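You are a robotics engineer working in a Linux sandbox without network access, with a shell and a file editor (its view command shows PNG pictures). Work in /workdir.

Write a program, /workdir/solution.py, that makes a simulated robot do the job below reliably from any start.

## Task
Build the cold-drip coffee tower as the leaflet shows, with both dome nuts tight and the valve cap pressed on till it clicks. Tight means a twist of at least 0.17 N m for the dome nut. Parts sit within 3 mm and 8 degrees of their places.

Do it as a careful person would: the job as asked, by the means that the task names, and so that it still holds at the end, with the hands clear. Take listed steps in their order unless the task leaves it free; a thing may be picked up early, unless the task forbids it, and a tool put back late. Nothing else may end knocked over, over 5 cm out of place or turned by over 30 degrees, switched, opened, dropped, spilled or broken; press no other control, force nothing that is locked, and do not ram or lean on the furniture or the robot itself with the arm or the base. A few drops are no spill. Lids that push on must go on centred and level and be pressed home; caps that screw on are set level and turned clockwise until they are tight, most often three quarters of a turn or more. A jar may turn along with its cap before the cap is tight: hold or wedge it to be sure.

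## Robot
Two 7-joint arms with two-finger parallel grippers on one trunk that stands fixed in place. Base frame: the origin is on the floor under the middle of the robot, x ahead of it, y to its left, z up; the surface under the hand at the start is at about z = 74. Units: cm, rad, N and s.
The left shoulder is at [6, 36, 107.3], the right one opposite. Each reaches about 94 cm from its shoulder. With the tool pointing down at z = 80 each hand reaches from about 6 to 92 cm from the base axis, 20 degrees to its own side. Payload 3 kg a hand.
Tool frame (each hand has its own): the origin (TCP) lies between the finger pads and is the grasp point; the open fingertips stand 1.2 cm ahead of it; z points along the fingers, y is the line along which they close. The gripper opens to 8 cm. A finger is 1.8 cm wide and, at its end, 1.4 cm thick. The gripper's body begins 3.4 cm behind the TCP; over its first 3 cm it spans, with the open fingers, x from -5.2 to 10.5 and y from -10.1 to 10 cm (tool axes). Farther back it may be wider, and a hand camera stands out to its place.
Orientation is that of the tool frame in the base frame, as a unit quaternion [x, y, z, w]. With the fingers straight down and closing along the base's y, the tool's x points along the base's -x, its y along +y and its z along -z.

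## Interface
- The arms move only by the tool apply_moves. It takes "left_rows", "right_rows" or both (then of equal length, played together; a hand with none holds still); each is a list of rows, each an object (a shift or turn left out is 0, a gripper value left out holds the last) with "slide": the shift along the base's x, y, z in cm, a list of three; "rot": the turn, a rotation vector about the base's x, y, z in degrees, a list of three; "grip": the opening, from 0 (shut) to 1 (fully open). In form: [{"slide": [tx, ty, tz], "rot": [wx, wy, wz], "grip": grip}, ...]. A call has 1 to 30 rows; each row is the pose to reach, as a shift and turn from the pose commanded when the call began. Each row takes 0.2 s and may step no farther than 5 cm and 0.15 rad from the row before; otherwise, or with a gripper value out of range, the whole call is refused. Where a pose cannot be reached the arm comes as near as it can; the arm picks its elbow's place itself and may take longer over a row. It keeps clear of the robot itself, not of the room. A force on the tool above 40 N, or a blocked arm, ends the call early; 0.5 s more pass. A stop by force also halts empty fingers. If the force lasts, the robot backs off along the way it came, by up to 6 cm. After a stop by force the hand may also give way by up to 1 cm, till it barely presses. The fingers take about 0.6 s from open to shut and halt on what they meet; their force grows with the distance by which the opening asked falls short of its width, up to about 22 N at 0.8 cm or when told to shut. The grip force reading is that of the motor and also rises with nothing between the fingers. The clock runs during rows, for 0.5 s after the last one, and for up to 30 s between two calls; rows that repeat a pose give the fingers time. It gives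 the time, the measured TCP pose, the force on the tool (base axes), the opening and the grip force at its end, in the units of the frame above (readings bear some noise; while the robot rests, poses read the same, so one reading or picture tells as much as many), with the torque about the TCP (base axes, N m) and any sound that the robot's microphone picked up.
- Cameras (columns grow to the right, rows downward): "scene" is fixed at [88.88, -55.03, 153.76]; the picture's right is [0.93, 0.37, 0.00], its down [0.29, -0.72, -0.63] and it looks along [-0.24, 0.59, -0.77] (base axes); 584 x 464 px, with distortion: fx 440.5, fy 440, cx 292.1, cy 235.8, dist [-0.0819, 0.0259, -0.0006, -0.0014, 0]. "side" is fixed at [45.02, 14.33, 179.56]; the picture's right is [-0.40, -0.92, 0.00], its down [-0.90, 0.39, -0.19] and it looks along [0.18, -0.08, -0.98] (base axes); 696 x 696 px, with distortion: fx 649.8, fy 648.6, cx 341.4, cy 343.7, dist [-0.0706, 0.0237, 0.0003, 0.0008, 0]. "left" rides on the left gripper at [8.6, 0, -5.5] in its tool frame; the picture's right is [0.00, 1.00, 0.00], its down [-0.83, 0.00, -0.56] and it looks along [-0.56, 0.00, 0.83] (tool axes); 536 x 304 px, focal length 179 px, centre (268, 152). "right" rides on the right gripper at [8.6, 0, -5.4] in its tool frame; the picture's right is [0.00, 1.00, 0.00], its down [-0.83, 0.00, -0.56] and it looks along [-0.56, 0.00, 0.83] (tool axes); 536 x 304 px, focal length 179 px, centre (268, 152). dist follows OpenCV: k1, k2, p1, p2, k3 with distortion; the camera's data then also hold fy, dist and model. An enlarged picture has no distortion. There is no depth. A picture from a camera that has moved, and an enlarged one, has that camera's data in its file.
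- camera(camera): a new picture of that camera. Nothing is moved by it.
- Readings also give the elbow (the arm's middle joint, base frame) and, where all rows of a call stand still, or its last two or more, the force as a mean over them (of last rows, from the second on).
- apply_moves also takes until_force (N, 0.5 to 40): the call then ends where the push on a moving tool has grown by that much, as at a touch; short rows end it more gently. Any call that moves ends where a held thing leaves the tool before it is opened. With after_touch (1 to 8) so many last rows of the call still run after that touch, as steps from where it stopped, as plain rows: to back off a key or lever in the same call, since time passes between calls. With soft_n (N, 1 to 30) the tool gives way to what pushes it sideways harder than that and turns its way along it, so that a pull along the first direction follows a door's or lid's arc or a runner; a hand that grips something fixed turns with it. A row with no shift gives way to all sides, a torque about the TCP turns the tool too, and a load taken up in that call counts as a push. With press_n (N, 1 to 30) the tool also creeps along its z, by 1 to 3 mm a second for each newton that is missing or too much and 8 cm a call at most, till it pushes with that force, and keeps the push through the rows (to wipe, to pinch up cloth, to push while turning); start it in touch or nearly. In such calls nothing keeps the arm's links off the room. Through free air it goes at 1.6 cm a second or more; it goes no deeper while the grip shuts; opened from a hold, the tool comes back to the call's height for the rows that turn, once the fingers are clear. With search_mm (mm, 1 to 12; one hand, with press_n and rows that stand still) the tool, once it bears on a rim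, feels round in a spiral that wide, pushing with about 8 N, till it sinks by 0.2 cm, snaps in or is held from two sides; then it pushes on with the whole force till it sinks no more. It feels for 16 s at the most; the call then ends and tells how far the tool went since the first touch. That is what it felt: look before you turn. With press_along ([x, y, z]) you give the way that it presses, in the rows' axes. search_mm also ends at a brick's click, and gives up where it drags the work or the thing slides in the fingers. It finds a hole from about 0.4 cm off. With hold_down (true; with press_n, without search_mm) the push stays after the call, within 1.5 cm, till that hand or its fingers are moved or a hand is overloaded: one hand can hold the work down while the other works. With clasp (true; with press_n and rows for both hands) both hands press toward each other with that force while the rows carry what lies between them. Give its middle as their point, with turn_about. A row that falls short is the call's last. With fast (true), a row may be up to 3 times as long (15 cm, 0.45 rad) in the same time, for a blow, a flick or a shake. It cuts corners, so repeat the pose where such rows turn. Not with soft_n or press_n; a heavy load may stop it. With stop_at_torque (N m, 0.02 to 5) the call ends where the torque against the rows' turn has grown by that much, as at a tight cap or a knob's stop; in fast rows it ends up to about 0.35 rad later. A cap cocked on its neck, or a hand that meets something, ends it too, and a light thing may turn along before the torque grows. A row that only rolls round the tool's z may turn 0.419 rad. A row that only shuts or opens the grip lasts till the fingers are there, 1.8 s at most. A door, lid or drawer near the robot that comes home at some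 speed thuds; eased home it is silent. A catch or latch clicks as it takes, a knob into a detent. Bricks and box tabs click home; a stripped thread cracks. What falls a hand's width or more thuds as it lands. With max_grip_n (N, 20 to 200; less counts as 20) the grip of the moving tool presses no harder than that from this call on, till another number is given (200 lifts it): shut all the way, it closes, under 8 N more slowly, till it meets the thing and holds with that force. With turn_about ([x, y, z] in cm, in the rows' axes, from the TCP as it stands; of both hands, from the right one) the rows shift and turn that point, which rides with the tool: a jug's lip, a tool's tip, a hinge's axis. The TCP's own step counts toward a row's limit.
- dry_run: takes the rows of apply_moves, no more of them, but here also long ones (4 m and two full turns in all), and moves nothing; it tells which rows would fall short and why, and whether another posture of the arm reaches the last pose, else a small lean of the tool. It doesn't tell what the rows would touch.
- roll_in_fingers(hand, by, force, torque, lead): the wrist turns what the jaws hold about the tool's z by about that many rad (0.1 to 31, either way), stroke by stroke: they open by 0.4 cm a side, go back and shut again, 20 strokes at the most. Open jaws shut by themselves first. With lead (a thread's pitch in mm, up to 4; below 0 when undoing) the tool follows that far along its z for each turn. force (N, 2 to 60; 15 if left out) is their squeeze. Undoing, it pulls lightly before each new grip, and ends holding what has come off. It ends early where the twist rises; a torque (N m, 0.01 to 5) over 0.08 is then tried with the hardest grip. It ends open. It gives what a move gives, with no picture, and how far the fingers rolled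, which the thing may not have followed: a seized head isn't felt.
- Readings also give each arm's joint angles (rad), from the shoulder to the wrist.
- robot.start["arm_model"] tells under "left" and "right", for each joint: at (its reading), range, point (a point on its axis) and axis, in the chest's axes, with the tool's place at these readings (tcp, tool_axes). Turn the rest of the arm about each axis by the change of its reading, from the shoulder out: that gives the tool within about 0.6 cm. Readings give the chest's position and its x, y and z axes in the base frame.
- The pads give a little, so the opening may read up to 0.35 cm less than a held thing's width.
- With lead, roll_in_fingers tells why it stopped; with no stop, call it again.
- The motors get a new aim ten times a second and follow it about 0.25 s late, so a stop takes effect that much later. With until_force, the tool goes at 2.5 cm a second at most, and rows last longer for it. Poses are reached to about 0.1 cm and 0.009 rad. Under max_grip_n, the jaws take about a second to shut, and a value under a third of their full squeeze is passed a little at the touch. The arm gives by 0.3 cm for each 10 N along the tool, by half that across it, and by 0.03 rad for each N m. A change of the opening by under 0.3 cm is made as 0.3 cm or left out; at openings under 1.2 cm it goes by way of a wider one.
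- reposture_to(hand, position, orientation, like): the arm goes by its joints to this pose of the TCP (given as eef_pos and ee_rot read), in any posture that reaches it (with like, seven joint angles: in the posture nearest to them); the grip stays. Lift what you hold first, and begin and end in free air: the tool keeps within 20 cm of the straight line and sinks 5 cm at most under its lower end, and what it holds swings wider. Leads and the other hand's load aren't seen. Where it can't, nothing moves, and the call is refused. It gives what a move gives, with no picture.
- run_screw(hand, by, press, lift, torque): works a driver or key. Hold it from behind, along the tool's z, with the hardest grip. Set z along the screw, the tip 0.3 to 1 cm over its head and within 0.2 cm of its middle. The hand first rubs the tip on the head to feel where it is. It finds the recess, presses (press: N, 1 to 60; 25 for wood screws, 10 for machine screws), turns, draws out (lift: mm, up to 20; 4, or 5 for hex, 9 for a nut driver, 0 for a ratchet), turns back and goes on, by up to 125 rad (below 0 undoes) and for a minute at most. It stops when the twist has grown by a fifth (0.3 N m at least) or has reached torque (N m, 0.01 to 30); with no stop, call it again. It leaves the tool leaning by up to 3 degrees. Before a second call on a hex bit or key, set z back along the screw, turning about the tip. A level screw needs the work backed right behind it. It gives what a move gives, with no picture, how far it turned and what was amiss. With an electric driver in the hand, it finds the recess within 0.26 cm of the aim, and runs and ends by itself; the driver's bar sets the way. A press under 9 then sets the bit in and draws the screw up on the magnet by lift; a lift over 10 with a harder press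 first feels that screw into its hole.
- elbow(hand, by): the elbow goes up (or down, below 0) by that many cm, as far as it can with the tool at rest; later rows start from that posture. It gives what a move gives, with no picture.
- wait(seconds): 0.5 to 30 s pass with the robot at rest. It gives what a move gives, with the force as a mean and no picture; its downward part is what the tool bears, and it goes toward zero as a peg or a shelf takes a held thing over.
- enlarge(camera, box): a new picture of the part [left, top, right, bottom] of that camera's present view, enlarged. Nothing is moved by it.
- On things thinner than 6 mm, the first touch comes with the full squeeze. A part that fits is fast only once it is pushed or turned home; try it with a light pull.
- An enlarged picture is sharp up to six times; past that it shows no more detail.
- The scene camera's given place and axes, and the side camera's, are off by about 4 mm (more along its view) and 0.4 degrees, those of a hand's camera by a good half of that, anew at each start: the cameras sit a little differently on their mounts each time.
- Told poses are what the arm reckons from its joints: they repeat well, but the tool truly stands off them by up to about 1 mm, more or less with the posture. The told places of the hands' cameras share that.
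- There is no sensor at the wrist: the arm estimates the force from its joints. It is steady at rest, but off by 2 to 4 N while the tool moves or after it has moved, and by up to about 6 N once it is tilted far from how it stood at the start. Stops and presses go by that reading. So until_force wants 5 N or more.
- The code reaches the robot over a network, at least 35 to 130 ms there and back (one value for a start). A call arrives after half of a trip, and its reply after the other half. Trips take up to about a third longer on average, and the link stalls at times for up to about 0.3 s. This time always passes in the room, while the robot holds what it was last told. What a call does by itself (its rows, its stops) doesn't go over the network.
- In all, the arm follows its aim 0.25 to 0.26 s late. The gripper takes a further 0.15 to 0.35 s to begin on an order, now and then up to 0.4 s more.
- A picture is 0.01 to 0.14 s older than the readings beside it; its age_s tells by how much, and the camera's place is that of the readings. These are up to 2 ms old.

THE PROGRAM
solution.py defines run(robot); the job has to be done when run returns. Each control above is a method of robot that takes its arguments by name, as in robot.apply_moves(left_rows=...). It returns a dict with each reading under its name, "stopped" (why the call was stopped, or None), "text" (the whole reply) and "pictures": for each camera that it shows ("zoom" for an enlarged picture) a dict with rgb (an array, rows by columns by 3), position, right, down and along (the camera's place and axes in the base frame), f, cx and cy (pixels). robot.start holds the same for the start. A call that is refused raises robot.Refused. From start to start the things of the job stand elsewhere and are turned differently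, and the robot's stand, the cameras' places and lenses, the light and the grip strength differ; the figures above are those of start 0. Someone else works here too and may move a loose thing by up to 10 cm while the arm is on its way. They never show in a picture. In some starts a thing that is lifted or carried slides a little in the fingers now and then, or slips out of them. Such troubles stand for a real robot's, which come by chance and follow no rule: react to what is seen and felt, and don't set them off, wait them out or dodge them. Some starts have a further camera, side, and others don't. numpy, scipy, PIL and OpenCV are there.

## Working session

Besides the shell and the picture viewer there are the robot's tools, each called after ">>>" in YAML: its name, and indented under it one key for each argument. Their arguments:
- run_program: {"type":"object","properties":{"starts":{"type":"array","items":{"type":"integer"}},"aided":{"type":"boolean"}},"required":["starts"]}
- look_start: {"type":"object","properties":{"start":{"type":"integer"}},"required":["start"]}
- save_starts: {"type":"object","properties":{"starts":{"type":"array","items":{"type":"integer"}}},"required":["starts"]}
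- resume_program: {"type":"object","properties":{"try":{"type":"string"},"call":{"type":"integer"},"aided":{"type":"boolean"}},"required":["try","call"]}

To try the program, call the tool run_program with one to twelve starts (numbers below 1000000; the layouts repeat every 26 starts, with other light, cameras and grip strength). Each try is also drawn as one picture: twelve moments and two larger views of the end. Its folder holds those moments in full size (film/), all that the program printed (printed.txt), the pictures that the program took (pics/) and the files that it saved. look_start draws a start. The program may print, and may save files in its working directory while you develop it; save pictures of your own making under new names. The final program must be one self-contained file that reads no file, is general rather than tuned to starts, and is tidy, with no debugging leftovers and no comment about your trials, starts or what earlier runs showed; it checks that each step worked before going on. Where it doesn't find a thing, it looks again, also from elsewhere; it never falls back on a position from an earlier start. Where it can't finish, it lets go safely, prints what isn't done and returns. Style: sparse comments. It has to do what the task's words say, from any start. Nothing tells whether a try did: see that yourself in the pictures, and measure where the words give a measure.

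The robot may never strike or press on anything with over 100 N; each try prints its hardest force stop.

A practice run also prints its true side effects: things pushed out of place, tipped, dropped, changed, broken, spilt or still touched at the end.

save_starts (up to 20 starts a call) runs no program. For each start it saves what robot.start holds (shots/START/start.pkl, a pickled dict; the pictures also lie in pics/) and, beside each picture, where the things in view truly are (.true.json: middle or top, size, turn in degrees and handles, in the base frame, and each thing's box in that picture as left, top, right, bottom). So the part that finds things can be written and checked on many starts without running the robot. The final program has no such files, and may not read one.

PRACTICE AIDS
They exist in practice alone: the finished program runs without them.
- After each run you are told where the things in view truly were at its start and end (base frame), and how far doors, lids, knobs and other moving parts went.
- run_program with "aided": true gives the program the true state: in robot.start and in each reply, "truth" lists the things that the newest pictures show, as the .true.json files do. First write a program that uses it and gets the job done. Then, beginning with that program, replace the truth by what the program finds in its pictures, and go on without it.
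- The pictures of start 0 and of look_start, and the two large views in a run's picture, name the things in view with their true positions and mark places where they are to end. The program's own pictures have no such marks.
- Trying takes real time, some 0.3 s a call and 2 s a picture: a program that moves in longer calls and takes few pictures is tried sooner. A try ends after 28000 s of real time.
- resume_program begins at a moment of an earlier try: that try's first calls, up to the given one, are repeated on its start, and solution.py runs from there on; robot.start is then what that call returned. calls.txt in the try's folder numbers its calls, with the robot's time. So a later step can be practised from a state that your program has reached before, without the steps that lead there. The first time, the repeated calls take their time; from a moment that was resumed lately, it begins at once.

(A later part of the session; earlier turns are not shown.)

>>> run_program:
  starts: [26,27,29,32,34,38,42,43,45]
  aided: true

```text
start 26: the program ran to its end; ended at 1305 s after 891 calls; force stops 0; side effects: none; picture: runs/022_start26/film.png
truly, at the start (base frame, cm): tower base middle [70.5, -0.6, 76.1], turned 21.0 degrees; lower post middle [77.8, -12.9, 81.8], turned -91.0 degrees; upper post middle [77.6, -22.1, 81.1], turned -91.0 degrees; tower shelf middle [57.0, -25.2, 76.0], turned -97.0 degrees; lower post middle [77.7, -17.5, 81.8], turned -91.0 degrees; upper post middle [77.5, -26.7, 81.1], turned -91.0 degrees; tower shelf middle [65.9, -26.3, 76.0], turned -97.0 degrees; coffee flask middle [47.3, 14.9, 77.9], turned 23.0 degrees; flask funnel middle [57.4, 24.4, 74.8], turned 174.0 degrees; brew glass middle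 [89.7, 31.2, 78.2], turned 161.0 degrees; water tank middle [60.9, 38.9, 78.8], turned 109.0 degrees; filter disc middle [53.1, -8.9, 76.2], turned -58.0 degrees; drip sieve middle [69.2, 12.7, 74.7], turned 142.0 degrees; valve needle middle [77.4, -31.4, 79.8], turned -91.0 degrees; tank lid middle [76.4, 40.6, 74.8], turned 73.0 degrees; dome nut middle [45.7, 6.3, 74.9], turned -2.0 degrees
truly, at the end (base frame, cm): tower base middle [70.5, -0.6, 76.1], turned 21.0 degrees; lower post middle [76.8, 1.9, 83.6], turned 21.0 degrees; upper post middle [64.1, -3.0, 95.1], turned -69.0 degrees; tower shelf middle [70.5, -0.6, 88.4], turned -159.0 degrees; lower post middle [64.2, -3.1, 83.6], turned -69.0 degrees; upper post middle [76.8, 1.9, 95.1], turned -159.0 degrees; tower shelf middle [70.5, -0.7, 99.6], turned -159.0 degrees; coffee flask middle [70.5, -0.6, 80.2], turned 29.0 degrees; flask funnel middle [70.5, -0.6, 84.1], turned 168.0 degrees; brew glass middle [70.5, -0.6, 90.6], turned 138.0 degrees; water tank middle [70.5, -0.7, 102.4], turned 70.0 degrees; filter disc middle [70.4, -0.6, 91.7], turned -41.0 degrees; drip sieve middle [70.5, -0.6, 94.9], turned 120.0 degrees; valve needle middle [70.6, -0.7, 104.2], turned -53.0 degrees; tank lid middle [70.6, -0.7, 107.3], turned 42.0 degrees; dome nut middle [76.8, 1.9, 101.1], turned -22.0 degrees
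                                                                                                                                                                                                                                                                                                                                                                                                                                                                                                                                                                                                                                                                                                                                                                                                                                                                                                                                                                                                                                                                                                                                                                                                                                                                                                                                                                                                                                                                                                                                                                                                                                                                                                                                                                                                                                                                                                                                                                                                                                                                                                                                                                                                                                                                                                                                                                                                                                                                                                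                                                                
[891 1305s] END tower 17 real 1299

start 27: the program ran to its end; ended at 1282 s after 877 calls; force stops 0; side effects: none; picture: runs/022_start27/film.png
truly, at the start (base frame, cm): tower base middle [77.3, -3.5, 76.1], turned -85.0 degrees; lower post middle [85.2, -18.8, 81.8], turned -89.0 degrees; upper post middle [85.4, -28.0, 81.1], turned -89.0 degrees; tower shelf middle [60.6, -16.0, 74.6], turned 17.0 degrees; lower post middle [85.3, -23.4, 81.8], turned -89.0 degrees; upper post middle [85.4, -32.6, 81.1], turned -89.0 degrees; tower shelf middle [71.9, -32.8, 75.9], turned -79.0 degrees; coffee flask middle [58.6, 6.8, 77.9], turned -35.0 degrees; flask funnel middle [50.3, -0.5, 74.8], turned -178.0 degrees; brew glass middle [86.2, 17.0, 76.9], turned -114.0 degrees; water tank middle [68.6, 26.6, 78.8], turned -165.0 degrees; filter disc middle [62.2, -2.1, 76.2], turned -121.0 degrees; drip sieve middle [68.6, 11.9, 74.7], turned -96.0 degrees; valve needle middle [85.5, -37.3, 79.8], turned -89.0 degrees; tank lid middle [58.7, 24.7, 74.8], turned 55.0 degrees; dome nut middle [55.5, -6.1, 74.9], turned 92.0 degrees
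truly, at the end (base frame, cm): tower base middle [77.3, -3.5, 76.1], turned -85.0 degrees; lower post middle [77.9, -10.3, 83.6], turned -86.0 degrees; upper post middle [76.8, 3.2, 95.1], turned -87.0 degrees; tower shelf middle [77.3, -3.5, 99.6], turned 95.0 degrees; lower post middle [76.8, 3.3, 83.6], turned -177.0 degrees; upper post middle [77.8, -10.2, 95.1], turned -86.0 degrees; tower shelf middle [77.3, -3.5, 88.4], turned -85.0 degrees; coffee flask middle [77.2, -3.6, 80.2], turned -59.0 degrees; flask funnel middle [77.2, -3.6, 84.1], turned 172.0 degrees; brew glass middle [77.4, -3.5, 90.6], turned -50.0 degrees; water tank middle [77.3, -3.4, 102.4], turned 170.0 degrees; filter disc middle [77.3, -3.5, 91.7], turned -132.0 degrees; drip sieve middle [77.4, -3.5, 94.9], turned -106.0 degrees; valve needle middle [77.3, -3.4, 104.2], turned -55.0 degrees; tank lid middle [77.3, -3.4, 107.3], turned 30.0 degrees; dome nut middle [76.8, 3.2, 101.1], turned 68.0 degrees
                                                                                                                                                                                                                                                                                                                                                                                                                                                                                                                                                                                                                                                                                                                                                                                                                                                                                                                                                                                                                                                                                                                                                                                                                                                                                                                                                                                                                                                     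                                                                                                                                                                                                                                                                                                                                                                                                                                                                                                                                                                                                                                                                                                                                                                                                                                                                                                                                                                                                                                                                                                           
[877 1282s] END tower 17 real 1257

start 29: the program ran to its end; ended at 662 s after 608 calls; force stops 0; side effects: none; picture: runs/022_start29/film.png
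truly, at the start (base frame, cm): tower base middle [56.8, -3.0, 76.1], turned -90.0 degrees; lower post middle [74.7, -24.6, 81.8], turned -92.0 degrees; upper post middle [74.4, -33.8, 81.1], turned -92.0 degrees; tower shelf middle [52.7, -31.7, 76.0], turned -77.0 degrees; lower post middle [74.6, -29.2, 81.8], turned -92.0 degrees; upper post middle [74.2, -38.4, 81.1], turned -92.0 degrees; tower shelf middle [61.5, -29.6, 76.0], turned -77.0 degrees; coffee flask middle [54.8, 13.9, 77.9], turned -160.0 degrees; flask funnel middle [45.6, 18.0, 74.8], turned -51.0 degrees; brew glass middle [69.3, -5.7, 78.2], turned -16.0 degrees; water tank middle [77.7, -6.5, 78.8], turned 19.0 degrees; filter disc middle [43.9, -21.8, 76.2], turned 171.0 degrees; drip sieve middle [55.7, 28.2, 74.7], turned -50.0 degrees; valve needle middle [74.0, -43.1, 79.8], turned -92.0 degrees; tank lid middle [44.3, -5.7, 74.8], turned -129.0 degrees; dome nut middle [53.0, -15.9, 74.9], turned 48.0 degrees
truly, at the end (base frame, cm): tower base middle [56.8, -3.0, 76.1], turned -90.0 degrees; lower post middle [56.8, 3.8, 83.6], turned -91.0 degrees; upper post middle [72.3, -29.5, 81.1], turned -93.0 degrees; tower shelf middle [52.7, -31.7, 76.0], turned -77.0 degrees; lower post middle [56.7, -9.8, 83.6], turned -90.0 degrees; upper post middle [56.8, 3.9, 95.1], turned -91.0 degrees; tower shelf middle [56.7, -2.9, 88.4], turned -91.0 degrees; coffee flask middle [56.9, -3.0, 80.2], turned -175.0 degrees; flask funnel middle [56.8, -2.9, 84.1], turned -81.0 degrees; brew glass middle [56.8, -2.9, 90.6], turned -16.0 degrees; water tank middle [77.7, -6.5, 78.8], turned 19.0 degrees; filter disc middle [56.8, -2.9, 91.7], turned -158.0 degrees; drip sieve middle [56.8, -2.9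, 94.9], turned -79.0 degrees; valve needle middle [74.0, -43.1, 79.8], turned -92.0 degrees; tank lid middle [44.3, -5.7, 74.8], turned -129.0 degrees; dome nut middle [53.0, -15.9, 74.9], turned 48.0 degrees
                                                                                                                                                                                                                                                                                                                                                                                                                                                                                                                                                                                                                                                                                                                                                                                                                                                                                                                                                                                                                                                                                                                                                                                                                                                                                                                                                                                                                                                                                                                                                                                                                                                                                                                                                                                                                                                                                                                                                                                                                                                                                                                                                                                                                                                                              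                                                                                                                                                                                                                                                                                     
[608 662s] END tower 9 real 538

start 32: the program ran to its end; ended at 1260 s after 846 calls; force stops 0; side effects: none; picture: runs/022_start32/film.png
truly, at the start (base frame, cm): tower base middle [73.4, -2.7, 76.1], turned 57.0 degrees; lower post middle [76.2, -18.1, 81.8], turned -86.0 degrees; upper post middle [76.8, -27.3, 81.1], turned -86.0 degrees; tower shelf middle [56.4, -30.5, 76.0], turned -94.0 degrees; lower post middle [76.5, -22.7, 81.8], turned -86.0 degrees; upper post middle [77.1, -31.9, 81.1], turned -86.0 degrees; tower shelf middle [65.4, -31.0, 76.0], turned -94.0 degrees; coffee flask middle [58.5, 29.0, 77.9], turned 66.0 degrees; flask funnel middle [49.1, 26.5, 74.8], turned 165.0 degrees; brew glass middle [70.3, 33.9, 78.2], turned -127.0 degrees; water tank middle [88.1, 17.5, 76.9], turned -93.0 degrees; filter disc middle [58.2, -13.6, 76.2], turned 145.0 degrees; drip sieve middle [66.1, 13.5, 74.7], turned -8.0 degrees; valve needle middle [77.5, -36.6, 79.8], turned -86.0 degrees; tank lid middle [56.2, 17.5, 74.8], turned -90.0 degrees; dome nut middle [47.0, -1.4, 74.9], turned -84.0 degrees
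truly, at the end (base frame, cm): tower base middle [73.4, -2.7, 76.1], turned 57.0 degrees; lower post middle [77.1, 3.0, 83.6], turned -123.0 degrees; upper post middle [69.7, -8.3, 95.1], turned -33.0 degrees; tower shelf middle [73.5, -2.7, 88.4], turned -123.0 degrees; lower post middle [69.7, -8.4, 83.6], turned -123.0 degrees; upper post middle [77.1, 3.0, 95.1], turned -123.0 degrees; tower shelf middle [73.4, -2.7, 99.6], turned -123.0 degrees; coffee flask middle [73.4, -2.8, 80.2], turned 33.0 degrees; flask funnel middle [73.5, -2.7, 84.1], turned 147.0 degrees; brew glass middle [73.5, -2.6, 90.6], turned -159.0 degrees; water tank middle [73.3, -2.7, 102.4], turned -71.0 degrees; filter disc middle [73.5, -2.6, 91.7], turned 142.0 degrees; drip sieve middle [73.4, -2.6, 94.9], turned -25.0 degrees; valve needle middle [73.3, -2.7, 104.2], turned -47.0 degrees; tank lid middle [73.3, -2.7, 107.3], turned -123.0 degrees; dome nut middle [69.7, -8.3, 101.1], turned -122.0 degrees
                                                                                                                                                                                                                                                                                                                                                                                                                                                                                                                                                                                                                                                                                                                                                                                                                                                                                                                                                                                                                                                                                                                                                                                                                                                                                                                                                                                                                                                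                                                                                                                                                                                                                                                                                                                                                                                                                                                                                                                                                                                                                                                                                                                                                                                                                                                                                                                                                                                                                                                                                                                
[846 1260s] END tower 17 real 1310

start 34: the program ran to its end; ended at 1603 s after 1142 calls; force stops 1, the hardest at 40 N; side effects: none; picture: runs/022_start34/film.png
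truly, at the start (base frame, cm): tower base middle [75.2, -10.1, 76.1], turned -11.0 degrees; lower post middle [82.5, -24.7, 81.8], turned -86.0 degrees; upper post middle [83.1, -33.9, 81.1], turned -86.0 degrees; tower shelf middle [54.0, -39.2, 74.6], turned 89.0 degrees; lower post middle [82.8, -29.3, 81.8], turned -86.0 degrees; upper post middle [83.4, -38.5, 81.1], turned -86.0 degrees; tower shelf middle [71.3, -28.8, 76.0], turned -88.0 degrees; coffee flask middle [62.6, 12.9, 77.9], turned 86.0 degrees; flask funnel middle [66.2, 4.9, 74.8], turned 166.0 degrees; brew glass middle [92.9, 27.7, 78.2], turned 1.0 degrees; water tank middle [78.5, 4.2, 78.8], turned -95.0 degrees; filter disc middle [57.3, -0.3, 76.2], turned -12.0 degrees; drip sieve middle [69.2, 24.7, 74.7], turned -155.0 degrees; valve needle middle [83.7, -43.2, 79.8], turned -86.0 degrees; tank lid middle [53.3, 11.8, 74.8], turned 120.0 degrees; dome nut middle [67.8, -40.1, 74.9], turned 178.0 degrees
truly, at the end (base frame, cm): tower base middle [75.2, -10.1, 76.1], turned -11.0 degrees; lower post middle [81.8, -11.4, 83.6], turned -104.0 degrees; upper post middle [81.8, -11.4, 95.1], turned -106.0 degrees; tower shelf middle [75.2, -10.1, 99.6], turned 169.0 degrees; lower post middle [68.5, -8.8, 83.6], turned -11.0 degrees; upper post middle [68.5, -8.8, 95.1], turned -11.0 degrees; tower shelf middle [75.2, -10.1, 88.4], turned -11.0 degrees; coffee flask middle [75.2, -10.0, 80.2], turned 61.0 degrees; flask funnel middle [75.2, -10.0, 84.1], turned 155.0 degrees; brew glass middle [75.1, -10.1, 90.6], turned -26.0 degrees; water tank middle [75.1, -10.1, 102.4], turned -106.0 degrees; filter disc middle [75.1, -10.2, 91.7], turned -25.0 degrees; drip sieve middle [75.1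, -10.0, 94.9], turned 159.0 degrees; valve needle middle [75.1, -10.1, 104.2], turned -55.0 degrees; tank lid middle [75.1, -10.1, 107.3], turned 103.0 degrees; dome nut middle [68.5, -8.8, 101.1], turned -173.0 degrees
                                                                                                                                                                                                                                                                                                                                                                                                                                                                                                                                                                                                                                                                                                                                                                                                                                                                                                                                                                                                                                                                                                                                                                                                                                                                                                                                                                                                                                                                                                                                                                                                                                                                                                                                                                                                                                                                                                                                                                                                                                                                                                                                                                                                                                                                   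                                                                                                                                                                                                                                                                                            
[1142 1603s] END tower 17 real 1538

start 38: the program ran to its end; ended at 1425 s after 1031 calls; force stops 0; side effects: none; picture: runs/022_start38/film.png
truly, at the start (base frame, cm): tower base middle [68.3, 1.7, 76.1], turned -93.0 degrees; lower post middle [76.0, -12.8, 81.8], turned -84.0 degrees; upper post middle [77.0, -21.9, 81.1], turned -84.0 degrees; tower shelf middle [52.4, -32.6, 74.6], turned -34.0 degrees; lower post middle [76.5, -17.3, 81.8], turned -84.0 degrees; upper post middle [77.5, -26.5, 81.1], turned -84.0 degrees; tower shelf middle [66.3, -22.6, 76.0], turned -81.0 degrees; coffee flask middle [61.6, 36.7, 77.9], turned 4.0 degrees; flask funnel middle [51.0, 30.0, 74.8], turned 133.0 degrees; brew glass middle [86.8, 36.0, 78.2], turned -42.0 degrees; water tank middle [88.8, 21.2, 76.8], turned 89.0 degrees; filter disc middle [58.4, 21.6, 76.2], turned 97.0 degrees; drip sieve middle [81.8, 4.1, 74.7], turned 0.0 degrees; valve needle middle [78.0, -31.2, 79.8], turned -84.0 degrees; tank lid middle [66.0, 20.5, 74.8], turned 11.0 degrees; dome nut middle [59.3, 1.6, 74.9], turned 86.0 degrees
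truly, at the end (base frame, cm): tower base middle [68.3, 1.7, 76.1], turned -93.0 degrees; lower post middle [68.7, 8.5, 83.6], turned -93.0 degrees; upper post middle [68.7, 8.5, 95.1], turned -93.0 degrees; tower shelf middle [68.3, 1.6, 99.6], turned -94.0 degrees; lower post middle [67.9, -5.1, 83.6], turned -93.0 degrees; upper post middle [67.9, -5.1, 95.1], turned -94.0 degrees; tower shelf middle [68.3, 1.7, 88.4], turned -93.0 degrees; coffee flask middle [68.3, 1.7, 80.2], turned -29.0 degrees; flask funnel middle [68.4, 1.7, 84.1], turned 100.0 degrees; brew glass middle [68.3, 1.7, 90.6], turned -77.0 degrees; water tank middle [68.3, 1.6, 102.4], turned 30.0 degrees; filter disc middle [68.2, 1.7, 91.7], turned 81.0 degrees; drip sieve middle [68.3, 1.7, 94.9], turned 12.0 degrees; valve needle middle [68.3, 1.6, 104.2], turned -62.0 degrees; tank lid middle [68.3, 1.6, 107.3], turned 9.0 degrees; dome nut middle [67.9, -5.1, 101.1], turned 62.0 degrees
                                                                                                                                                                                                                                                                                                                                                                                                                                                                                                                                                                                                                                                                                                                                                                                                                                                                                                                                                                                                                                                                                                                                                                                                                                                                                                                                                                                                                                                                       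                                                                                                                                                                                                                                                                                                                                                                                                                                                                                                                                                                                                                                                                                                                                                                                                                                                                                                                                                                                                                                                                                        
[1031 1425s] END tower 17 real 1393

start 42: the program ran to its end; ended at 703 s after 646 calls; force stops 0; side effects: none; picture: runs/022_start42/film.png
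truly, at the start (base frame, cm): tower base middle [64.5, 15.2, 76.1], turned 90.0 degrees; lower post middle [75.5, -2.8, 81.8], turned -83.0 degrees; upper post middle [76.6, -11.9, 81.1], turned -83.0 degrees; tower shelf middle [51.3, -16.6, 75.7], turned -143.0 degrees; lower post middle [76.1, -7.3, 81.8], turned -83.0 degrees; upper post middle [77.2, -16.5, 81.1], turned -83.0 degrees; tower shelf middle [63.7, -21.0, 76.0], turned -89.0 degrees; coffee flask middle [52.5, 37.0, 77.9], turned -33.0 degrees; flask funnel middle [62.6, 36.2, 74.8], turned -91.0 degrees; brew glass middle [85.3, 47.6, 76.5], turned 106.0 degrees; water tank middle [54.4, 9.7, 78.8], turned -78.0 degrees; filter disc middle [48.2, -0.4, 76.2], turned 155.0 degrees; drip sieve middle [78.3, 7.1, 74.7], turned 34.0 degrees; valve needle middle [77.8, -21.1, 79.8], turned -83.0 degrees; tank lid middle [47.0, 26.7, 74.8], turned 76.0 degrees; dome nut middle [58.5, 0.5, 74.9], turned 164.0 degrees
truly, at the end (base frame, cm): tower base middle [64.5, 15.2, 76.1], turned 90.0 degrees; lower post middle [64.6, 22.0, 83.6], turned -90.0 degrees; upper post middle [64.6, 8.5, 95.1], turned -91.0 degrees; tower shelf middle [51.3, -16.6, 75.7], turned -143.0 degrees; lower post middle [64.5, 8.4, 83.6], turned -90.0 degrees; upper post middle [64.6, 22.0, 95.1], turned -91.0 degrees; tower shelf middle [64.6, 15.2, 88.4], turned -90.0 degrees; coffee flask middle [64.4, 15.2, 80.2], turned -64.0 degrees; flask funnel middle [64.4, 15.2, 84.1], turned -121.0 degrees; brew glass middle [64.7, 15.2, 90.6], turned 109.0 degrees; water tank middle [54.4, 9.7, 78.8], turned -78.0 degrees; filter disc middle [64.6, 15.3, 91.7], turned 171.0 degrees; drip sieve middle [64.6, 15.2, 94.9],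 turned 79.0 degrees; valve needle middle [77.8, -21.1, 79.8], turned -83.0 degrees; tank lid middle [47.0, 26.7, 74.8], turned 76.0 degrees; dome nut middle [58.5, 0.5, 74.9], turned 164.0 degrees
                                                                                                                                                                                                                                                                                                                                                                                                                                                                                                                                                                                                                                                                                                                                                                                                                                                                                                                                                                                                                                                                                                                                                                                                                                                                                                                                                                                                                                                                                                                                                                                                                                                                                                                                                                                                                                                                                                                                                                                                                                                                                                                                                                                                                                                                                          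                                                                                                                                                                                                                                                                        
[646 703s] END tower 10 real 549

start 43: the program ran to its end; ended at 1294 s after 861 calls; force stops 0; side effects: none; picture: runs/022_start43/film.png
truly, at the start (base frame, cm): tower base middle [76.2, 6.5, 76.1], turned -95.0 degrees; lower post middle [80.3, -11.1, 81.8], turned -83.0 degrees; upper post middle [81.5, -20.3, 81.1], turned -83.0 degrees; tower shelf middle [59.2, -34.0, 74.6], turned -99.0 degrees; lower post middle [80.9, -15.7, 81.8], turned -83.0 degrees; upper post middle [82.1, -24.8, 81.1], turned -83.0 degrees; tower shelf middle [65.7, -15.2, 75.7], turned -175.0 degrees; coffee flask middle [70.8, 23.5, 77.9], turned -110.0 degrees; flask funnel middle [68.2, 37.8, 74.8], turned 98.0 degrees; brew glass middle [58.8, 25.1, 78.2], turned -152.0 degrees; water tank middle [94.5, 29.1, 76.9], turned 90.0 degrees; filter disc middle [64.0, 6.8, 76.2], turned -23.0 degrees; drip sieve middle [56.9, 37.2, 74.7], turned -136.0 degrees; valve needle middle [82.7, -29.5, 79.8], turned -83.0 degrees; tank lid middle [55.6, 11.5, 74.8], turned 10.0 degrees; dome nut middle [51.5, -11.0, 74.9], turned -112.0 degrees
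truly, at the end (base frame, cm): tower base middle [76.2, 6.5, 76.1], turned -95.0 degrees; lower post middle [76.8, 13.3, 83.6], turned -95.0 degrees; upper post middle [75.7, -0.2, 95.1], turned -95.0 degrees; tower shelf middle [76.3, 6.5, 99.6], turned -95.0 degrees; lower post middle [75.7, -0.2, 83.6], turned -95.0 degrees; upper post middle [76.9, 13.2, 95.1], turned 175.0 degrees; tower shelf middle [76.3, 6.5, 88.4], turned -95.0 degrees; coffee flask middle [76.3, 6.5, 80.2], turned -114.0 degrees; flask funnel middle [76.3, 6.5, 84.1], turned 62.0 degrees; brew glass middle [76.3, 6.5, 90.6], turned -172.0 degrees; water tank middle [76.3, 6.4, 102.4], turned 55.0 degrees; filter disc middle [76.2, 6.5, 91.7], turned -14.0 degrees; drip sieve middle [76.3, 6.5, 94.9], turned -155.0 degrees; valve needle middle [76.3, 6.4, 104.2], turned -50.0 degrees; tank lid middle [76.3, 6.4, 107.3], turned 34.0 degrees; dome nut middle [76.9, 13.2, 101.1], turned -115.0 degrees
                                                                                                                                                                                                                                                                                                                                                                                                                                                                                                                                                                                                                                                                                                                                                                                                                                                                                                                                                                                                                                                                                                                                                                                                                                                                                                                                                                                                                                                              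                                                                                                                                                                                                                                                                                                                                                                                                                                                                                                                                                                                                                                                                                                                                                                                                                                                                                                                                                                                                                                                                                                  
[861 1294s] END tower 17 real 1297

start 45: the program ran to its end; ended at 1413 s after 1085 calls; force stops 0; side effects: dt knob on the floor; picture: runs/022_start45/film.png
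truly, at the start (base frame, cm): tower base middle [73.9, -3.4, 76.1], turned -92.0 degrees; lower post middle [85.6, -17.4, 81.8], turned -96.0 degrees; upper post middle [84.6, -26.6, 81.1], turned -96.0 degrees; tower shelf middle [64.0, -28.2, 76.0], turned -59.0 degrees; lower post middle [85.1, -22.0, 81.8], turned -96.0 degrees; upper post middle [84.2, -31.1, 81.1], turned -96.0 degrees; tower shelf middle [71.7, -23.6, 76.0], turned -59.0 degrees; coffee flask middle [54.9, 26.3, 77.9], turned -172.0 degrees; flask funnel middle [61.9, -4.7, 74.8], turned 98.0 degrees; brew glass middle [62.5, 22.4, 76.5], turned -108.0 degrees; water tank middle [54.4, 13.8, 78.8], turned 100.0 degrees; filter disc middle [52.2, -16.2, 76.2], turned 150.0 degrees; drip sieve middle [53.1, 3.6, 74.7], turned -133.0 degrees; valve needle middle [83.7, -35.8, 79.8], turned -96.0 degrees; tank lid middle [84.9, 0.3, 74.8], turned 180.0 degrees; dome nut middle [52.1, -22.9, 74.9], turned -177.0 degrees
truly, at the end (base frame, cm): tower base middle [73.9, -3.4, 76.1], turned -92.0 degrees; lower post middle [73.7, -10.2, 83.6], turned -93.0 degrees; upper post middle [73.6, -10.2, 95.1], turned -93.0 degrees; tower shelf middle [74.0, -3.4, 88.4], turned -92.0 degrees; lower post middle [74.2, 3.4, 83.6], turned -93.0 degrees; upper post middle [74.2, 3.4, 95.1], turned -93.0 degrees; tower shelf middle [73.9, -3.4, 99.6], turned -93.0 degrees; coffee flask middle [73.9, -3.4, 80.2], turned 170.0 degrees; flask funnel middle [73.9, -3.4, 84.1], turned 95.0 degrees; brew glass middle [74.1, -3.5, 90.6], turned 150.0 degrees; water tank middle [73.9, -3.5, 102.4], turned 68.0 degrees; filter disc middle [74.0, -3.5, 91.7], turned 150.0 degrees; drip sieve middle [74.0, -3.4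, 94.9], turned -150.0 degrees; valve needle middle [73.9, -3.5, 104.2], turned -63.0 degrees; tank lid middle [73.9, -3.4, 107.3], turned 139.0 degrees; dome nut middle [74.2, 3.4, 101.1], turned 176.0 degrees
                                                                                                                                                                                                                                                                                                                                                                                                                                                                                                                                                                                                                                                                                                                                                                                                                                                                                                                                                                                                                                                                                                                                                                                                                                                                                                                                                                                                                                                                                                                                                                                                                                                                                                                                                                                                                                                                                                                                                                                                                                                                                                                                                                                                                                                                             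                                                                                                                                                                                                                                                                                  
[1085 1413s] END tower 16 real 1355
```

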